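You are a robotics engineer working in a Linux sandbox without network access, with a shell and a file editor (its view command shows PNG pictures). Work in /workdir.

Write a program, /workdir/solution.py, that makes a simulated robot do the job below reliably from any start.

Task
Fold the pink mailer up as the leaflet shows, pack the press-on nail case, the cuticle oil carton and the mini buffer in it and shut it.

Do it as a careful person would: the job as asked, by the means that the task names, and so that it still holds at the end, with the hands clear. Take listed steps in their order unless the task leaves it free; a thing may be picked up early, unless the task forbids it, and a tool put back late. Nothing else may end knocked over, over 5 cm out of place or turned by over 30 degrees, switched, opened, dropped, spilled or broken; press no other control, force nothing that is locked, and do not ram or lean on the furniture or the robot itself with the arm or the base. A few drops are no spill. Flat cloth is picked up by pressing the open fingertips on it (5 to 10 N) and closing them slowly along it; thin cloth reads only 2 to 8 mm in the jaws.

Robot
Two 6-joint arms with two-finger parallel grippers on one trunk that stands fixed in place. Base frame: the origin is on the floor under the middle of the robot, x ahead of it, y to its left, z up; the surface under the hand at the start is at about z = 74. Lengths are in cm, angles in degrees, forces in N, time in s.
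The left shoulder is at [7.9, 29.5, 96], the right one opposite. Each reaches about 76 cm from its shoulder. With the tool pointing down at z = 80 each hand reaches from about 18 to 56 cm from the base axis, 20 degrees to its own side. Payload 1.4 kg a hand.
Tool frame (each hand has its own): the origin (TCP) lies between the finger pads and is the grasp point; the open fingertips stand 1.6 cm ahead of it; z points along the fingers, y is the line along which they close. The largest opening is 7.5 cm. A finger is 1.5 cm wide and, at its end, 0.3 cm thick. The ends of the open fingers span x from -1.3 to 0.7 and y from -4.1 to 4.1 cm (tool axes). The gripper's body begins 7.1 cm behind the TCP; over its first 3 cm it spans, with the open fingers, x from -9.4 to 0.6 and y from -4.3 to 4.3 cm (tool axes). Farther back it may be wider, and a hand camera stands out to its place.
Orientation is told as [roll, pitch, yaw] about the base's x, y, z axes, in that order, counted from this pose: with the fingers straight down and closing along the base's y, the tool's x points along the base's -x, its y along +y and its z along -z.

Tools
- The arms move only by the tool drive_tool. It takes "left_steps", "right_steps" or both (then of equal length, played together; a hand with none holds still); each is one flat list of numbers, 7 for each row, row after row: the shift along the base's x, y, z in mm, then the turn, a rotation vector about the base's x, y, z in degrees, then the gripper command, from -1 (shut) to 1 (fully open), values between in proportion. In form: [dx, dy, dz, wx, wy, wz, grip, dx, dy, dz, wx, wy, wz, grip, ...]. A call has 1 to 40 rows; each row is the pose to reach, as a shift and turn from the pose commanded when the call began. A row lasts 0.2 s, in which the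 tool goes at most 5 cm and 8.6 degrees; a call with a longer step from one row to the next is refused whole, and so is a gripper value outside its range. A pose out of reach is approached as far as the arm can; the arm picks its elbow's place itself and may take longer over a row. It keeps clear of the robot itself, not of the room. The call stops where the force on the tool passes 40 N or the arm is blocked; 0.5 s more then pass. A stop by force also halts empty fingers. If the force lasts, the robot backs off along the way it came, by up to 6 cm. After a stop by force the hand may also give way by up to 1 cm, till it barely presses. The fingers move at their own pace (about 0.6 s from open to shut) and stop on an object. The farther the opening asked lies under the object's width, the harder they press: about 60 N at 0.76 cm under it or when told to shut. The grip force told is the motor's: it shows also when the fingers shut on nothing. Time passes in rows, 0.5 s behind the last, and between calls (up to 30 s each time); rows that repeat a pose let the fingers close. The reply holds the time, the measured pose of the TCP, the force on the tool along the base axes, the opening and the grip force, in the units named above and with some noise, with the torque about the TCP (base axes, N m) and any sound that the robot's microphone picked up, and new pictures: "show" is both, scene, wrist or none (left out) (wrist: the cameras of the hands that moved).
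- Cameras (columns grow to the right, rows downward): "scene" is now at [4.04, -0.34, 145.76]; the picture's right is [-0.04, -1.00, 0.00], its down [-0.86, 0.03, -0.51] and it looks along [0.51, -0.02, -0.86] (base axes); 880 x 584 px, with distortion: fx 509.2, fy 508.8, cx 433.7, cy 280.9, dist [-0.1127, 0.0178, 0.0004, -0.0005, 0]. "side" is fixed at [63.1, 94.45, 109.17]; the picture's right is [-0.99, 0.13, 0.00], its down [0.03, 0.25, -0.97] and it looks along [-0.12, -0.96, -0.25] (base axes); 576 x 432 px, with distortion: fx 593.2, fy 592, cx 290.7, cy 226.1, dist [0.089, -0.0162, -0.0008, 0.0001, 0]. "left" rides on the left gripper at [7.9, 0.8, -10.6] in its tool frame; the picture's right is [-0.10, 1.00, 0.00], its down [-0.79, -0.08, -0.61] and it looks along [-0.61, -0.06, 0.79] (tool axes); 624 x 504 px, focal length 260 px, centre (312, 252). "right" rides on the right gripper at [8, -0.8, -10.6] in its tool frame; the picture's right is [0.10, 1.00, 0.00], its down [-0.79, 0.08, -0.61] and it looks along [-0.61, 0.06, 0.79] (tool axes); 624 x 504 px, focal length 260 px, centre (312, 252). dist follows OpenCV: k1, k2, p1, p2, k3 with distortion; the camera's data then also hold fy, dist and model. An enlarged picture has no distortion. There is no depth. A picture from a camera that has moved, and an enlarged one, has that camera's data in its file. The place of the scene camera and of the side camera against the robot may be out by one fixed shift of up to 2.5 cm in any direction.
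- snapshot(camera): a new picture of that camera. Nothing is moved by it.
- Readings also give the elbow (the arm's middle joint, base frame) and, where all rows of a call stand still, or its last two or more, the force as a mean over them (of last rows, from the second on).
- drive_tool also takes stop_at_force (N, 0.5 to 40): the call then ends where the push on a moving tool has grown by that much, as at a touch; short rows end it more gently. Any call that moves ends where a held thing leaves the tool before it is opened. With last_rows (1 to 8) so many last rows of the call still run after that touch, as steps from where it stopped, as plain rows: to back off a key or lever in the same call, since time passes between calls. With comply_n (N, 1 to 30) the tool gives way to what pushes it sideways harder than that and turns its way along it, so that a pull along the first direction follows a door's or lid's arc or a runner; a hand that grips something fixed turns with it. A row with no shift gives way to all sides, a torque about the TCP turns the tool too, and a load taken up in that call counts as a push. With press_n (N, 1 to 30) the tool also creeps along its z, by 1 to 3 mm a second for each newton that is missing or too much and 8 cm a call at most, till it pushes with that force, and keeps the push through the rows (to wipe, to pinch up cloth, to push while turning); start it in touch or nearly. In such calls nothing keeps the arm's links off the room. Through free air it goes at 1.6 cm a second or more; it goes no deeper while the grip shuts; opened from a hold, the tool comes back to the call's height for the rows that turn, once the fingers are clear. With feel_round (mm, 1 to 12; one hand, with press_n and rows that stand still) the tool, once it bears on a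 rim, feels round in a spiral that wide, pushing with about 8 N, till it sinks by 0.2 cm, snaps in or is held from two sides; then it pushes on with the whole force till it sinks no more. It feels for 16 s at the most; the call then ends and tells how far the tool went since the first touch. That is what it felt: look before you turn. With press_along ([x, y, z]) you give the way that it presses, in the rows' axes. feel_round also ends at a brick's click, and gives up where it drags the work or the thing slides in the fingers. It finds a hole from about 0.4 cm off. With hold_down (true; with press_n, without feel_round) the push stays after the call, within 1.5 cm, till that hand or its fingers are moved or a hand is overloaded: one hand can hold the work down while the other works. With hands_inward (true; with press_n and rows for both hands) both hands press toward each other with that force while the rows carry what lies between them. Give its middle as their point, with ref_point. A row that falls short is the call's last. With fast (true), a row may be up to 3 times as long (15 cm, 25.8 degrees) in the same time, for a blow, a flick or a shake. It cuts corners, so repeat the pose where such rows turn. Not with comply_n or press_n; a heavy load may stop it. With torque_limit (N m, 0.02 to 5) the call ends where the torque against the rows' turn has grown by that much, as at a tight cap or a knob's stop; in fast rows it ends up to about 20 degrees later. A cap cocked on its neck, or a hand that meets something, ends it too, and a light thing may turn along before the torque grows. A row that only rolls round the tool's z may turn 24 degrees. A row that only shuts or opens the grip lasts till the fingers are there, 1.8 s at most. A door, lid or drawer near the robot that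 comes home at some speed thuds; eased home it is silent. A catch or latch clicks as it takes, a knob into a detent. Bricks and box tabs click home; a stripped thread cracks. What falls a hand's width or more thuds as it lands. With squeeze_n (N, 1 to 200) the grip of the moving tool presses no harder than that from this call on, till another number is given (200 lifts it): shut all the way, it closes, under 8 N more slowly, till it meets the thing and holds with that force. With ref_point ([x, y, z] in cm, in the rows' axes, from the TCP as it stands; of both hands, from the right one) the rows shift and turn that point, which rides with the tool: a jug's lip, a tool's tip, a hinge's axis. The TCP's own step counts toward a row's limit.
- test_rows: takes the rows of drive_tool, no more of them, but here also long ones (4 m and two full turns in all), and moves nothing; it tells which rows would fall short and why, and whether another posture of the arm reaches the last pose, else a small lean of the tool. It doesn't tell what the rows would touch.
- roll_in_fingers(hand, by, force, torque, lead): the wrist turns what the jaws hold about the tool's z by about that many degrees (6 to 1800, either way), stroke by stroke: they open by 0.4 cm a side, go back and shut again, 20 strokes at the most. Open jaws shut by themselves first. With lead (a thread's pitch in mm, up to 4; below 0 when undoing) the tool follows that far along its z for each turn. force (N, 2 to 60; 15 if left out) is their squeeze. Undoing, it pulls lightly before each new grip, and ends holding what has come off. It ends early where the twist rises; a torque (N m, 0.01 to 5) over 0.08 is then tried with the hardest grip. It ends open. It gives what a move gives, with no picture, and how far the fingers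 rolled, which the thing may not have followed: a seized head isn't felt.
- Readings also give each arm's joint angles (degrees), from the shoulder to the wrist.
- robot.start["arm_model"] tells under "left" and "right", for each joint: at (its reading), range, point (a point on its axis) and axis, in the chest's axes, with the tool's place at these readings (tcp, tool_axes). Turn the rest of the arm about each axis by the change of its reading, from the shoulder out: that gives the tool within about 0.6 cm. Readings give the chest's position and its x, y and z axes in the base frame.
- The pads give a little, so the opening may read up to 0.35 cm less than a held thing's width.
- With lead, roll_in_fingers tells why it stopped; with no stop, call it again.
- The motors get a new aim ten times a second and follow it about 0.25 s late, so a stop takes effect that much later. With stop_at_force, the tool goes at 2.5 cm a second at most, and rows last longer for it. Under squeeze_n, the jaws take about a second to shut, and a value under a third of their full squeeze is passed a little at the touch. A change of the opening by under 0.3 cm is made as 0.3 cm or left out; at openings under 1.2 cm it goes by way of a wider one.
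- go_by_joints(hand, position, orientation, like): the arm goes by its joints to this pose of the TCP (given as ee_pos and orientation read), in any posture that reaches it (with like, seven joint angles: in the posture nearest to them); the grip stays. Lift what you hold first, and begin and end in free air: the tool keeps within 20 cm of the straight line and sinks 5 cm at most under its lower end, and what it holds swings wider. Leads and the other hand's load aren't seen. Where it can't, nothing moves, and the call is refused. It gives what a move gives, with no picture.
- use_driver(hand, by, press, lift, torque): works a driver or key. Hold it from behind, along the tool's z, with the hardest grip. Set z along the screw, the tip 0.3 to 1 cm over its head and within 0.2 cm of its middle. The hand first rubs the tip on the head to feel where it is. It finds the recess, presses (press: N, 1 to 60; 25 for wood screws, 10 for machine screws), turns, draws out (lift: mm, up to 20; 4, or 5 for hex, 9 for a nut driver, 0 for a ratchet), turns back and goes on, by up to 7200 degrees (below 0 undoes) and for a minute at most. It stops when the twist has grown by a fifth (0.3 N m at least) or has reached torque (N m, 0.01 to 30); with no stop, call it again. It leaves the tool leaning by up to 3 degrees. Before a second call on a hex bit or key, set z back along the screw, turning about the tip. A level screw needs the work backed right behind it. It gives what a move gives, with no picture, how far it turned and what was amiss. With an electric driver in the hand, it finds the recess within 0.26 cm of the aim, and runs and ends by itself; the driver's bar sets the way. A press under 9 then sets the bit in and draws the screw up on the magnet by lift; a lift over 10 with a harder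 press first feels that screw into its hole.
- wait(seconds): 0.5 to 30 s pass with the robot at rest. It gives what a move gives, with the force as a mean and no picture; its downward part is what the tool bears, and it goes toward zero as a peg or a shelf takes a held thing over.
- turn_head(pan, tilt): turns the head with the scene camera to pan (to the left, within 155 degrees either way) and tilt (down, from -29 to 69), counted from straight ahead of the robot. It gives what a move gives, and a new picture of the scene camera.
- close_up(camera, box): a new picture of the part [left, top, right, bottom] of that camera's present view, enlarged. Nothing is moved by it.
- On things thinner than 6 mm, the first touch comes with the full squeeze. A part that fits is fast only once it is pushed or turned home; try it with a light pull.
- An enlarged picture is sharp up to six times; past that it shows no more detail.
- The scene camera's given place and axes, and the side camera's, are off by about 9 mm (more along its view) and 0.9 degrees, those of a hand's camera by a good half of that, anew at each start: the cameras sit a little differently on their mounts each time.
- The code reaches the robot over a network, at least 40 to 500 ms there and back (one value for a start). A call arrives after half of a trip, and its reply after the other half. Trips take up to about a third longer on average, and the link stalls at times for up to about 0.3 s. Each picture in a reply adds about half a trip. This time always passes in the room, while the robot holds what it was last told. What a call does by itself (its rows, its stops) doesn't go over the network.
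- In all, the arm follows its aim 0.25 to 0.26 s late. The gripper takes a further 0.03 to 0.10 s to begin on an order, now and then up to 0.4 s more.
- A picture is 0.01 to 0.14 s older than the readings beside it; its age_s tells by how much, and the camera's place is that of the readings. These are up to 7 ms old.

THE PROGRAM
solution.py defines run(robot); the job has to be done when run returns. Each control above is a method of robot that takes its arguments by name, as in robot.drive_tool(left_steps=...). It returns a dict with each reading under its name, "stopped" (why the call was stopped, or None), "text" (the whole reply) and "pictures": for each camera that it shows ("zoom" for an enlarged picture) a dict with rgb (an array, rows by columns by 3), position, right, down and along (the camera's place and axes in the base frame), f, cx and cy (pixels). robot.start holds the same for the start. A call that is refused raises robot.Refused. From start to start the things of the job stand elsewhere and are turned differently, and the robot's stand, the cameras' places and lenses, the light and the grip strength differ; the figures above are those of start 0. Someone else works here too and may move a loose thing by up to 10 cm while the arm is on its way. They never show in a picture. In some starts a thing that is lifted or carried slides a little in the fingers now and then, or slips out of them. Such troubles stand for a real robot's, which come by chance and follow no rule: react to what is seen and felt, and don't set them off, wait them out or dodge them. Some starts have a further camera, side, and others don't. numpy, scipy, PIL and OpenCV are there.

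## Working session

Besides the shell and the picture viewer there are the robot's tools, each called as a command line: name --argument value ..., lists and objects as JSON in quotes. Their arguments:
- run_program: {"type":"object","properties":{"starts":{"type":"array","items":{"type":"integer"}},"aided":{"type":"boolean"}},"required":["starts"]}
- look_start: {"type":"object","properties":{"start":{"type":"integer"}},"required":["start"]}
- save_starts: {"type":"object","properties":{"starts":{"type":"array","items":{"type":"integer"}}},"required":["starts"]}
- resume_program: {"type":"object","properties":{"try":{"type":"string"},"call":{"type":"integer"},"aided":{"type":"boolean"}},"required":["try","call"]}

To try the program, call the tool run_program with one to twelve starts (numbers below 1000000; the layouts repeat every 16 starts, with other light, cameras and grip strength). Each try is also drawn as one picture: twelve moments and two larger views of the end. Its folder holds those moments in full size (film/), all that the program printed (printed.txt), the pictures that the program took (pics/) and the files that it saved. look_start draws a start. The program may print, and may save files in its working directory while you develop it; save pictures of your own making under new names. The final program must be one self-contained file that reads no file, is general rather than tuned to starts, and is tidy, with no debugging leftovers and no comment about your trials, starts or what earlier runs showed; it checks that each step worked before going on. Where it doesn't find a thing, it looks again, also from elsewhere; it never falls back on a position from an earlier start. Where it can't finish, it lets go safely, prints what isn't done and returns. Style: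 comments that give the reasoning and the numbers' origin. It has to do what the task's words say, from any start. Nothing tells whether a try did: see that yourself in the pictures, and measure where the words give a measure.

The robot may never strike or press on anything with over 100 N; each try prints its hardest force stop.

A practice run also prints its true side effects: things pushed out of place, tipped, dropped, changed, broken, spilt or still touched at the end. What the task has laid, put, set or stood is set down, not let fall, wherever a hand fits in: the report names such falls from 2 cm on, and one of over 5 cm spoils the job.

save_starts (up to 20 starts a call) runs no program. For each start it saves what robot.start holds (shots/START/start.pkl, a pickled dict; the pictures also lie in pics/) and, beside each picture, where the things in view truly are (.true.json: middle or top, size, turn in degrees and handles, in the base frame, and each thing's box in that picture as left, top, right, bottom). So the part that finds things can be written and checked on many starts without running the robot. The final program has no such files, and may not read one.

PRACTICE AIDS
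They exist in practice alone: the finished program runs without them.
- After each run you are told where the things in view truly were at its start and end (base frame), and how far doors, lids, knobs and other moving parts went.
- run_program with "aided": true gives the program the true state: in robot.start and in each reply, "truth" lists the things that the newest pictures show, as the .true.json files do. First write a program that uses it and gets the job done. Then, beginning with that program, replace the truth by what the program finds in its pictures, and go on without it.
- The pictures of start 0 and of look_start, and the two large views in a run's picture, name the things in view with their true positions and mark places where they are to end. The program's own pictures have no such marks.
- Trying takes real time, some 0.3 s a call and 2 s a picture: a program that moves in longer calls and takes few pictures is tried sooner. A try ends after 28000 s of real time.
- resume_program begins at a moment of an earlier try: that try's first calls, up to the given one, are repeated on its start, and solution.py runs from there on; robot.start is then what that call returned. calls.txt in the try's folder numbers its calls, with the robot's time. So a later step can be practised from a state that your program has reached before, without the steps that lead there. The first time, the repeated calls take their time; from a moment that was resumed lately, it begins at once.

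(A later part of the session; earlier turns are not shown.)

run_program --starts '[0,1,2,3,4,5,6,7]' --aided true

```text
start 0: the program ran to its end; ended at 10 s after 4 calls; force stops 0; side effects: none; picture: runs/019_start0/film.png
truly, at the start (base frame, cm): pink mailer middle [41.5, -4.1, 74.1], turned -126.0 degrees; press-on nail case middle [64.2, 26.6, 75.2], turned 96.0 degrees; pink mailer inside top [41.8, -4.4, 74.3], turned -126.0 degrees; cuticle oil carton middle [71.4, 27.3, 75.2], turned 96.0 degrees; mini buffer middle [77.0, 27.8, 75.2], turned 96.0 degrees; pink mailer right front ear middle [27.2, -8.8, 74.1], turned to -0.0 degrees (shut 90.0, open 0.0); pink mailer front wall middle [34.1, 1.1, 74.1], turned to 0.0 degrees (shut 90.0, open 0.0); pink mailer right outer wall middle [33.9, -14.7, 74.1], turned to -0.0 degrees (shut 90.0, open 0.0); pink mailer right wall top middle [31.9, -17.5, 74.1], turned to 0.0 degrees (shut 90.0, open 0.0); pink mailer right inner wall middle [29.9, -20.3, 74.1], turned to 0.0 degrees (shut 90.0, open 0.0); pink mailer left front ear middle [41.3, 10.9, 74.1], turned to -0.0 degrees (shut 90.0, open 0.0); pink mailer right back ear middle [41.6, -19.2, 74.1], turned to 0.0 degrees (shut 90.0, open 0.0); pink mailer back wall middle [48.8, -9.4, 74.1], turned to -0.0 degrees (shut 90.0, open 0.0); pink mailer left outer wall middle [49.1, 6.4, 74.1], turned to -0.0 degrees (shut 90.0, open 0.0); pink mailer left wall top middle [51.1, 9.3, 74.1], turned to 0.0 degrees (shut 90.0, open 0.0); pink mailer left inner wall middle [53.1, 12.0, 74.1], turned to 0.0 degrees (shut 90.0, open 0.0)
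truly, at the end (base frame, cm): pink mailer middle [41.5, -4.1, 74.1], turned -126.0 degrees; press-on nail case middle [64.2, 26.6, 75.2], turned 96.0 degrees; pink mailer inside top [41.8, -4.4, 74.3], turned -126.0 degrees; cuticle oil carton middle [71.4, 27.3, 75.2], turned 96.0 degrees; mini buffer middle [77.0, 27.8, 75.2], turned 96.0 degrees
truly, parts that move: pink mailer right front ear turns from 90 (shut) to 0 (open) degrees: -0 at the start, -0 to -0 on the way, -0 at the end; pink mailer front wall turns from 90 (shut) to 0 (open) degrees: 0 at the start, 0 to 0 on the way, 0 at the end; pink mailer right outer wall turns from 90 (shut) to 0 (open) degrees: -0 at the start, -0 to -0 on the way, -0 at the end; pink mailer right wall top turns from 90 (shut) to 0 (open) degrees: 0 at the start, 0 to 0 on the way, 0 at the end; pink mailer right inner wall turns from 90 (shut) to 0 (open) degrees: 0 at the start, 0 to 0 on the way, 0 at the end; pink mailer left front ear turns from 90 (shut) to 0 (open) degrees: -0 at the start, -0 to -0 on the way, -0 at the end; pink mailer right back ear turns from 90 (shut) to 0 (open) degrees: 0 at the start, 0 to 0 on the way, 0 at the end; pink mailer back wall turns from 90 (shut) to 0 (open) degrees: -0 at the start, -0 to -0 on the way, -0 at the end

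start 1: the program ran to its end; ended at 9 s after 4 calls; force stops 0; side effects: none; picture: runs/019_start1/film.png
truly, at the start (base frame, cm): pink mailer middle [33.2, -19.2, 74.1], turned -158.0 degrees; press-on nail case middle [62.8, 12.4, 75.2], turned -75.0 degrees; pink mailer inside top [33.4, -19.6, 74.3], turned -158.0 degrees; cuticle oil carton middle [55.8, 10.6, 75.2], turned -75.0 degrees; mini buffer middle [50.4, 9.2, 75.2], turned -75.0 degrees; pink mailer front wall middle [29.9, -10.9, 74.1], turned to 0.0 degrees (shut 90.0, open 0.0); pink mailer back wall middle [36.6, -27.7, 74.1], turned to -0.0 degrees (shut 90.0, open 0.0); pink mailer left outer wall middle [45.3, -14.5, 74.1], turned to -0.0 degrees (shut 90.0, open 0.0); pink mailer left front ear middle [41.2, -6.5, 74.1], turned to -0.0 degrees (shut 90.0, open 0.0); pink mailer left back ear middle [47.8, -23.1, 74.1], turned to 0.0 degrees (shut 90.0, open 0.0); pink mailer left wall top middle [48.6, -13.2, 74.1], turned to 0.0 degrees (shut 90.0, open 0.0); pink mailer right outer wall middle [21.1, -24.0, 74.1], turned to -0.0 degrees (shut 90.0, open 0.0); pink mailer right front ear middle [18.7, -15.4, 74.1], turned to -0.0 degrees (shut 90.0, open 0.0); pink mailer right back ear middle [25.3, -32.0, 74.1], turned to 0.0 degrees (shut 90.0, open 0.0); pink mailer left inner wall middle [51.7, -11.9, 74.1], turned to 0.0 degrees (shut 90.0, open 0.0); pink mailer right wall top middle [17.9, -25.3, 74.1], turned to 0.0 degrees (shut 90.0, open 0.0)
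truly, at the end (base frame, cm): pink mailer middle [33.2, -19.2, 74.1], turned -158.0 degrees; press-on nail case middle [62.8, 12.4, 75.2], turned -75.0 degrees; pink mailer inside top [33.4, -19.6, 74.3], turned -158.0 degrees; cuticle oil carton middle [55.8, 10.6, 75.2], turned -75.0 degrees; mini buffer middle [50.4, 9.2, 75.2], turned -75.0 degrees; pink mailer right lid wing middle [29.6, -40.1, 74.1], turned to 0.0 degrees (shut 90.0, open 0.0); pink mailer right back ear middle [25.3, -32.0, 74.1], turned to 0.0 degrees (shut 90.0, open 0.0); pink mailer tuck flap middle [43.0, -43.9, 74.1], turned to -0.0 degrees (shut 90.0, open 0.0)
truly, parts that move: pink mailer front wall turns from 90 (shut) to 0 (open) degrees: 0 at the start, 0 to 0 on the way, 0 at the end; pink mailer back wall turns from 90 (shut) to 0 (open) degrees: -0 at the start, -0 to -0 on the way, -0 at the end; pink mailer left outer wall turns from 90 (shut) to 0 (open) degrees: -0 at the start, -0 to -0 on the way, -0 at the end; pink mailer left front ear turns from 90 (shut) to 0 (open) degrees: -0 at the start, -0 to -0 on the way, -0 at the end; pink mailer left back ear turns from 90 (shut) to 0 (open) degrees: 0 at the start, 0 to 0 on the way, 0 at the end; pink mailer left wall top turns from 90 (shut) to 0 (open) degrees: 0 at the start, 0 to 0 on the way, 0 at the end; pink mailer right outer wall turns from 90 (shut) to 0 (open) degrees: -0 at the start, -0 to -0 on the way, -0 at the end; pink mailer right front ear turns from 90 (shut) to 0 (open) degrees: -0 at the start, -0 to -0 on the way, -0 at the end

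start 2: the program ran to its end; ended at 9 s after 4 calls; force stops 0; side effects: none; picture: runs/019_start2/film.png
truly, at the start (base frame, cm): pink mailer middle [44.9, -24.7, 74.1], turned -71.0 degrees; press-on nail case middle [50.2, 27.5, 75.2], turned -43.0 degrees; pink mailer inside top [45.3, -24.6, 74.3], turned -71.0 degrees; cuticle oil carton middle [45.3, 22.3, 75.2], turned -43.0 degrees; mini buffer middle [41.4, 18.2, 75.2], turned -43.0 degrees; pink mailer left front ear middle [32.5, -16.2, 74.1], turned to -0.0 degrees (shut 90.0, open 0.0); pink mailer left outer wall middle [40.6, -12.4, 74.1], turned to -0.0 degrees (shut 90.0, open 0.0); pink mailer front wall middle [36.4, -27.7, 74.1], turned to 0.0 degrees (shut 90.0, open 0.0); pink mailer left wall top middle [39.5, -9.1, 74.1], turned to 0.0 degrees (shut 90.0, open 0.0); pink mailer left inner wall middle [38.4, -5.9, 74.1], turned to 0.0 degrees (shut 90.0, open 0.0); pink mailer left back ear middle [49.3, -10.3, 74.1], turned to 0.0 degrees (shut 90.0, open 0.0); pink mailer back wall middle [53.5, -21.7, 74.1], turned to -0.0 degrees (shut 90.0, open 0.0); cream order tray middle [46.1, 23.1, 74.6], turned -43.0 degrees; pink mailer right front ear middle [40.5, -39.1, 74.1], turned to -0.0 degrees (shut 90.0, open 0.0); pink mailer right outer wall middle [49.2, -37.0, 74.1], turned to -0.0 degrees (shut 90.0, open 0.0); pink mailer left lid wing middle [58.3, -8.3, 74.1], turned to 0.0 degrees (shut 90.0, open 0.0)
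truly, at the end (base frame, cm): pink mailer middle [44.9, -24.7, 74.1], turned -71.0 degrees; press-on nail case middle [50.2, 27.5, 75.2], turned -43.0 degrees; pink mailer inside top [45.3, -24.6, 74.3], turned -71.0 degrees; cuticle oil carton middle [45.3, 22.3, 75.2], turned -43.0 degrees; mini buffer middle [41.4, 18.2, 75.2], turned -43.0 degrees; pink mailer right front ear middle [40.5, -39.1, 74.1], turned to -0.0 degrees (shut 90.0, open 0.0)
truly, parts that move: pink mailer left front ear turns from 90 (shut) to 0 (open) degrees: -0 at the start, -0 to -0 on the way, -0 at the end; pink mailer left outer wall turns from 90 (shut) to 0 (open) degrees: -0 at the start, -0 to -0 on the way, -0 at the end; pink mailer front wall turns from 90 (shut) to 0 (open) degrees: 0 at the start, 0 to 0 on the way, 0 at the end; pink mailer left wall top turns from 90 (shut) to 0 (open) degrees: 0 at the start, 0 to 0 on the way, 0 at the end; pink mailer left inner wall turns from 90 (shut) to 0 (open) degrees: 0 at the start, 0 to 0 on the way, 0 at the end; pink mailer left back ear turns from 90 (shut) to 0 (open) degrees: 0 at the start, 0 to 0 on the way, 0 at the end; pink mailer back wall turns from 90 (shut) to 0 (open) degrees: -0 at the start, -0 to -0 on the way, -0 at the end; pink mailer right front ear turns from 90 (shut) to 0 (open) degrees: -0 at the start, -0 to -0 on the way, -0 at the end

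start 3: the program ran to its end; ended at 9 s after 4 calls; force stops 0; side effects: none; picture: runs/019_start3/film.png
truly, at the start (base frame, cm): pink mailer middle [39.0, -27.4, 74.1], turned -127.0 degrees; press-on nail case middle [49.9, 13.0, 75.2], turned -179.0 degrees; pink mailer inside top [39.3, -27.7, 74.3], turned -127.0 degrees; cuticle oil carton middle [49.8, 20.2, 75.2], turned -179.0 degrees; mini buffer middle [49.7, 25.8, 75.2], turned -179.0 degrees; pink mailer left front ear middle [39.2, -12.4, 74.1], turned to -0.0 degrees (shut 90.0, open 0.0); pink mailer front wall middle [31.8, -21.9, 74.1], turned to 0.0 degrees (shut 90.0, open 0.0); pink mailer left outer wall middle [46.8, -17.1, 74.1], turned to -0.0 degrees (shut 90.0, open 0.0); pink mailer left wall top middle [49.0, -14.3, 74.1], turned to 0.0 degrees (shut 90.0, open 0.0); pink mailer right front ear middle [24.5, -31.6, 74.1], turned to -0.0 degrees (shut 90.0, open 0.0); pink mailer left inner wall middle [51.0, -11.6, 74.1], turned to 0.0 degrees (shut 90.0, open 0.0); pink mailer right outer wall middle [31.1, -37.8, 74.1], turned to -0.0 degrees (shut 90.0, open 0.0); pink mailer left back ear middle [53.4, -23.2, 74.1], turned to 0.0 degrees (shut 90.0, open 0.0); pink mailer back wall middle [46.2, -32.9, 74.1], turned to -0.0 degrees (shut 90.0, open 0.0); pink mailer right wall top middle [29.0, -40.5, 74.1], turned to 0.0 degrees (shut 90.0, open 0.0); pink mailer right inner wall middle [26.9, -43.3, 74.1], turned to 0.0 degrees (shut 90.0, open 0.0)
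truly, at the end (base frame, cm): pink mailer middle [39.0, -27.4, 74.1], turned -127.0 degrees; press-on nail case middle [49.9, 13.0, 75.2], turned -179.0 degrees; pink mailer inside top [39.3, -27.7, 74.3], turned -127.0 degrees; cuticle oil carton middle [49.8, 20.2, 75.2], turned -179.0 degrees; mini buffer middle [49.7, 25.8, 75.2], turned -179.0 degrees; pink mailer right inner wall middle [26.9, -43.3, 74.1], turned to 0.0 degrees (shut 90.0, open 0.0); pink mailer right wall top middle [29.0, -40.5, 74.1], turned to 0.0 degrees (shut 90.0, open 0.0); pink mailer right outer wall middle [31.1, -37.8, 74.1], turned to -0.0 degrees (shut 90.0, open 0.0); pink mailer right front ear middle [24.5, -31.6, 74.1], turned to -0.0 degrees (shut 90.0, open 0.0); pink mailer right back ear middle [38.7, -42.5, 74.1], turned to 0.0 degrees (shut 90.0, open 0.0)
truly, parts that move: pink mailer left front ear turns from 90 (shut) to 0 (open) degrees: -0 at the start, -0 to -0 on the way, -0 at the end; pink mailer front wall turns from 90 (shut) to 0 (open) degrees: 0 at the start, 0 to 0 on the way, 0 at the end; pink mailer left outer wall turns from 90 (shut) to 0 (open) degrees: -0 at the start, -0 to -0 on the way, -0 at the end; pink mailer left wall top turns from 90 (shut) to 0 (open) degrees: 0 at the start, 0 to 0 on the way, 0 at the end; pink mailer right front ear turns from 90 (shut) to 0 (open) degrees: -0 at the start, -0 to -0 on the way, -0 at the end; pink mailer left inner wall turns from 90 (shut) to 0 (open) degrees: 0 at the start, 0 to 0 on the way, 0 at the end; pink mailer right outer wall turns from 90 (shut) to 0 (open) degrees: -0 at the start, -0 to -0 on the way, -0 at the end; pink mailer left back ear turns from 90 (shut) to 0 (open) degrees: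 0 at the start, 0 to 0 on the way, 0 at the end

start 4: the program ran to its end; ended at 8 s after 4 calls; force stops 0; side effects: none; picture: runs/019_start4/film.png
truly, at the start (base frame, cm): pink mailer middle [38.7, -20.9, 74.1], turned -82.0 degrees; press-on nail case middle [40.8, 8.5, 75.2], turned 139.0 degrees; pink mailer inside top [39.1, -20.9, 74.3], turned -82.0 degrees; cuticle oil carton middle [45.6, 14.0, 75.2], turned 139.0 degrees; mini buffer middle [49.2, 18.2, 75.2], turned 139.0 degrees; pink mailer left front ear middle [28.2, -10.1, 74.1], turned to -0.0 degrees (shut 90.0, open 0.0); pink mailer front wall middle [29.7, -22.2, 74.1], turned to 0.0 degrees (shut 90.0, open 0.0); pink mailer left outer wall middle [36.9, -8.1, 74.1], turned to -0.0 degrees (shut 90.0, open 0.0); pink mailer left wall top middle [36.4, -4.6, 74.1], turned to 0.0 degrees (shut 90.0, open 0.0); pink mailer left inner wall middle [36.0, -1.2, 74.1], turned to 0.0 degrees (shut 90.0, open 0.0); pink mailer right front ear middle [31.5, -34.2, 74.1], turned to -0.0 degrees (shut 90.0, open 0.0); pink mailer left back ear middle [45.8, -7.7, 74.1], turned to 0.0 degrees (shut 90.0, open 0.0); pink mailer back wall middle [47.6, -19.7, 74.1], turned to -0.0 degrees (shut 90.0, open 0.0); pink mailer right outer wall middle [40.4, -33.8, 74.1], turned to -0.0 degrees (shut 90.0, open 0.0); pink mailer right wall top middle [40.9, -37.3, 74.1], turned to 0.0 degrees (shut 90.0, open 0.0); pink mailer right back ear middle [49.1, -31.7, 74.1], turned to 0.0 degrees (shut 90.0, open 0.0)
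truly, at the end (base frame, cm): pink mailer middle [38.7, -20.9, 74.1], turned -82.0 degrees; press-on nail case middle [40.8, 8.5, 75.2], turned 139.0 degrees; pink mailer inside top [39.1, -20.9, 74.3], turned -82.0 degrees; cuticle oil carton middle [45.6, 14.0, 75.2], turned 139.0 degrees; mini buffer middle [49.2, 18.2, 75.2], turned 139.0 degrees; pink mailer right front ear middle [31.5, -34.2, 74.1], turned to -0.0 degrees (shut 90.0, open 0.0); pink mailer right inner wall middle [41.4, -40.7, 74.1], turned to 0.0 degrees (shut 90.0, open 0.0); pink mailer right wall top middle [40.9, -37.3, 74.1], turned to 0.0 degrees (shut 90.0, open 0.0)
truly, parts that move: pink mailer left front ear turns from 90 (shut) to 0 (open) degrees: -0 at the start, -0 to -0 on the way, -0 at the end; pink mailer front wall turns from 90 (shut) to 0 (open) degrees: 0 at the start, 0 to 0 on the way, 0 at the end; pink mailer left outer wall turns from 90 (shut) to 0 (open) degrees: -0 at the start, -0 to -0 on the way, -0 at the end; pink mailer left wall top turns from 90 (shut) to 0 (open) degrees: 0 at the start, 0 to 0 on the way, 0 at the end; pink mailer left inner wall turns from 90 (shut) to 0 (open) degrees: 0 at the start, 0 to 0 on the way, 0 at the end; pink mailer right front ear turns from 90 (shut) to 0 (open) degrees: -0 at the start, -0 to -0 on the way, -0 at the end; pink mailer left back ear turns from 90 (shut) to 0 (open) degrees: 0 at the start, 0 to 0 on the way, 0 at the end; pink mailer back wall turns from 90 (shut) to 0 (open) degrees: -0 at the start, -0 to -0 on the way, -0 at the end

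start 5: the program ran to its end; ended at 9 s after 4 calls; force stops 0; side effects: none; picture: runs/019_start5/film.png
truly, at the start (base frame, cm): pink mailer middle [30.6, -13.9, 74.1], turned -106.0 degrees; press-on nail case middle [59.9, 16.3, 75.2], turned -45.0 degrees; pink mailer inside top [30.9, -14.0, 74.3], turned -106.0 degrees; cuticle oil carton middle [54.8, 11.3, 75.2], turned -45.0 degrees; mini buffer middle [50.8, 7.3, 75.2], turned -45.0 degrees; pink mailer back wall middle [39.3, -16.4, 74.1], turned to -0.0 degrees (shut 90.0, open 0.0); pink mailer left inner wall middle [36.1, 5.2, 74.1], turned to 0.0 degrees (shut 90.0, open 0.0); pink mailer right back ear middle [35.8, -28.0, 74.1], turned to 0.0 degrees (shut 90.0, open 0.0); pink mailer lid middle [47.8, -18.9, 74.1], turned to -0.0 degrees (shut 90.0, open 0.0); pink mailer left back ear middle [42.5, -4.7, 74.1], turned to 0.0 degrees (shut 90.0, open 0.0); pink mailer right outer wall middle [27.0, -26.4, 74.1], turned to -0.0 degrees (shut 90.0, open 0.0); pink mailer left wall top middle [35.1, 2.0, 74.1], turned to 0.0 degrees (shut 90.0, open 0.0); pink mailer front wall middle [21.9, -11.4, 74.1], turned to 0.0 degrees (shut 90.0, open 0.0); pink mailer left outer wall middle [34.2, -1.4, 74.1], turned to -0.0 degrees (shut 90.0, open 0.0); pink mailer right lid wing middle [44.8, -29.5, 74.1], turned to 0.0 degrees (shut 90.0, open 0.0); pink mailer right wall top middle [26.0, -29.7, 74.1], turned to 0.0 degrees (shut 90.0, open 0.0)
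truly, at the end (base frame, cm): pink mailer middle [30.6, -13.9, 74.1], turned -106.0 degrees; press-on nail case middle [59.9, 16.3, 75.2], turned -45.0 degrees; pink mailer inside top [30.9, -14.0, 74.3], turned -106.0 degrees; cuticle oil carton middle [54.8, 11.3, 75.2], turned -45.0 degrees; mini buffer middle [50.8, 7.3, 75.2], turned -45.0 degrees; pink mailer right inner wall middle [25.0, -33.0, 74.1], turned to 0.0 degrees (shut 90.0, open 0.0); mailer leaflet middle [47.8, -51.9, 87.3], turned -141.0 degrees; pink mailer right wall top middle [26.0, -29.7, 74.1], turned to 0.0 degrees (shut 90.0, open 0.0)
truly, parts that move: pink mailer back wall turns from 90 (shut) to 0 (open) degrees: -0 at the start, -0 to -0 on the way, -0 at the end; pink mailer left inner wall turns from 90 (shut) to 0 (open) degrees: 0 at the start, 0 to 0 on the way, 0 at the end; pink mailer right back ear turns from 90 (shut) to 0 (open) degrees: 0 at the start, 0 to 0 on the way, 0 at the end; pink mailer lid turns from 90 (shut) to 0 (open) degrees: -0 at the start, -0 to -0 on the way, -0 at the end; pink mailer left back ear turns from 90 (shut) to 0 (open) degrees: 0 at the start, 0 to 0 on the way, 0 at the end; pink mailer right outer wall turns from 90 (shut) to 0 (open) degrees: -0 at the start, -0 to -0 on the way, -0 at the end; pink mailer left wall top turns from 90 (shut) to 0 (open) degrees: 0 at the start, 0 to 0 on the way, 0 at the end; pink mailer front wall turns from 90 (shut) to 0 (open) degrees: 0 at the start, 0 to 0 on the way, 0 at the end

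start 6: the program ran to its end; ended at 9 s after 4 calls; force stops 0; side effects: none; picture: runs/019_start6/film.png
truly, at the start (base frame, cm): pink mailer middle [34.1, -26.3, 74.1], turned -118.0 degrees; press-on nail case middle [66.4, -1.8, 75.2], turned 155.0 degrees; pink mailer inside top [34.5, -26.5, 74.3], turned -118.0 degrees; cuticle oil carton middle [69.5, 4.7, 75.2], turned 155.0 degrees; mini buffer middle [71.9, 9.8, 75.2], turned 155.0 degrees; pink mailer front wall middle [26.2, -22.0, 74.1], turned to 0.0 degrees (shut 90.0, open 0.0); pink mailer back wall middle [42.1, -30.5, 74.1], turned to -0.0 degrees (shut 90.0, open 0.0); pink mailer left front ear middle [32.0, -11.4, 74.1], turned to -0.0 degrees (shut 90.0, open 0.0); pink mailer right front ear middle [20.6, -32.8, 74.1], turned to -0.0 degrees (shut 90.0, open 0.0); pink mailer left outer wall middle [40.3, -14.8, 74.1], turned to -0.0 degrees (shut 90.0, open 0.0); pink mailer right outer wall middle [28.0, -37.7, 74.1], turned to -0.0 degrees (shut 90.0, open 0.0); pink mailer left wall top middle [41.9, -11.7, 74.1], turned to 0.0 degrees (shut 90.0, open 0.0); pink mailer right wall top middle [26.4, -40.8, 74.1], turned to 0.0 degrees (shut 90.0, open 0.0); pink mailer left back ear middle [47.7, -19.8, 74.1], turned to 0.0 degrees (shut 90.0, open 0.0); pink mailer right back ear middle [36.3, -41.2, 74.1], turned to 0.0 degrees (shut 90.0, open 0.0); pink mailer left inner wall middle [43.5, -8.7, 74.1], turned to 0.0 degrees (shut 90.0, open 0.0)
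truly, at the end (base frame, cm): pink mailer middle [34.1, -26.3, 74.1], turned -118.0 degrees; press-on nail case middle [66.4, -1.8, 75.2], turned 155.0 degrees; pink mailer inside top [34.5, -26.5, 74.3], turned -118.0 degrees; cuticle oil carton middle [69.5, 4.7, 75.2], turned 155.0 degrees; mini buffer middle [71.9, 9.8, 75.2], turned 155.0 degrees; pink mailer right inner wall middle [24.8, -43.8, 74.1], turned to 0.0 degrees (shut 90.0, open 0.0); pink mailer right wall top middle [26.4, -40.8, 74.1], turned to 0.0 degrees (shut 90.0, open 0.0); pink mailer right outer wall middle [28.0, -37.7, 74.1], turned to -0.0 degrees (shut 90.0, open 0.0); pink mailer right front ear middle [20.6, -32.8, 74.1], turned to -0.0 degrees (shut 90.0, open 0.0); pink mailer right back ear middle [36.3, -41.2, 74.1], turned to 0.0 degrees (shut 90.0, open 0.0); pink mailer right lid wing middle [44.8, -44.5, 74.1], turned to 0.0 degrees (shut 90.0, open 0.0)
truly, parts that move: pink mailer front wall turns from 90 (shut) to 0 (open) degrees: 0 at the start, 0 to 0 on the way, 0 at the end; pink mailer back wall turns from 90 (shut) to 0 (open) degrees: -0 at the start, -0 to -0 on the way, -0 at the end; pink mailer left front ear turns from 90 (shut) to 0 (open) degrees: -0 at the start, -0 to -0 on the way, -0 at the end; pink mailer right front ear turns from 90 (shut) to 0 (open) degrees: -0 at the start, -0 to -0 on the way, -0 at the end; pink mailer left outer wall turns from 90 (shut) to 0 (open) degrees: -0 at the start, -0 to -0 on the way, -0 at the end; pink mailer right outer wall turns from 90 (shut) to 0 (open) degrees: -0 at the start, -0 to -0 on the way, -0 at the end; pink mailer left wall top turns from 90 (shut) to 0 (open) degrees: 0 at the start, 0 to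 0 on the way, 0 at the end; pink mailer right wall top turns from 90 (shut) to 0 (open) degrees: 0 at the start, 0 to 0 on the way, 0 at the end

start 7: the program ran to its end; ended at 8 s after 4 calls; force stops 0; side effects: none; picture: runs/019_start7/film.png
truly, at the start (base frame, cm): pink mailer middle [44.8, -22.0, 74.1], turned -64.0 degrees; press-on nail case middle [50.6, 17.5, 75.2], turned -28.0 degrees; pink mailer inside top [45.1, -21.9, 74.3], turned -64.0 degrees; cuticle oil carton middle [47.2, 11.1, 75.2], turned -28.0 degrees; mini buffer middle [44.6, 6.2, 75.2], turned -28.0 degrees; pink mailer front wall middle [36.6, -25.9, 74.1], turned to 0.0 degrees (shut 90.0, open 0.0); pink mailer left front ear middle [31.5, -15.0, 74.1], turned to -0.0 degrees (shut 90.0, open 0.0); pink mailer left outer wall middle [39.1, -10.3, 74.1], turned to -0.0 degrees (shut 90.0, open 0.0); pink mailer left wall top middle [37.6, -7.2, 74.1], turned to 0.0 degrees (shut 90.0, open 0.0); pink mailer right front ear middle [41.9, -36.8, 74.1], turned to -0.0 degrees (shut 90.0, open 0.0); pink mailer left inner wall middle [36.2, -4.1, 74.1], turned to 0.0 degrees (shut 90.0, open 0.0); pink mailer back wall middle [52.9, -18.1, 74.1], turned to -0.0 degrees (shut 90.0, open 0.0); pink mailer right outer wall middle [50.4, -33.8, 74.1], turned to -0.0 degrees (shut 90.0, open 0.0); pink mailer left back ear middle [47.6, -7.3, 74.1], turned to 0.0 degrees (shut 90.0, open 0.0); pink mailer right wall top middle [51.9, -36.9, 74.1], turned to 0.0 degrees (shut 90.0, open 0.0); pink mailer right back ear middle [58.0, -29.1, 74.1], turned to 0.0 degrees (shut 90.0, open 0.0)
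truly, at the end (base frame, cm): pink mailer middle [44.8, -22.0, 74.1], turned -64.0 degrees; press-on nail case middle [50.6, 17.5, 75.2], turned -28.0 degrees; pink mailer inside top [45.1, -21.9, 74.3], turned -64.0 degrees; cuticle oil carton middle [47.2, 11.1, 75.2], turned -28.0 degrees; mini buffer middle [44.6, 6.2, 75.2], turned -28.0 degrees
truly, parts that move: pink mailer front wall turns from 90 (shut) to 0 (open) degrees: 0 at the start, 0 to 0 on the way, 0 at the end; pink mailer left front ear turns from 90 (shut) to 0 (open) degrees: -0 at the start, -0 to -0 on the way, -0 at the end; pink mailer left outer wall turns from 90 (shut) to 0 (open) degrees: -0 at the start, -0 to -0 on the way, -0 at the end; pink mailer left wall top turns from 90 (shut) to 0 (open) degrees: 0 at the start, 0 to 0 on the way, 0 at the end; pink mailer right front ear turns from 90 (shut) to 0 (open) degrees: -0 at the start, -0 to -0 on the way, -0 at the end; pink mailer left inner wall turns from 90 (shut) to 0 (open) degrees: 0 at the start, 0 to 0 on the way, 0 at the end; pink mailer back wall turns from 90 (shut) to 0 (open) degrees: -0 at the start, -0 to -0 on the way, -0 at the end; pink mailer right outer wall turns from 90 (shut) to 0 (open) degrees: -0 at the start, -0 to -0 on the way, -0 at the end
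```

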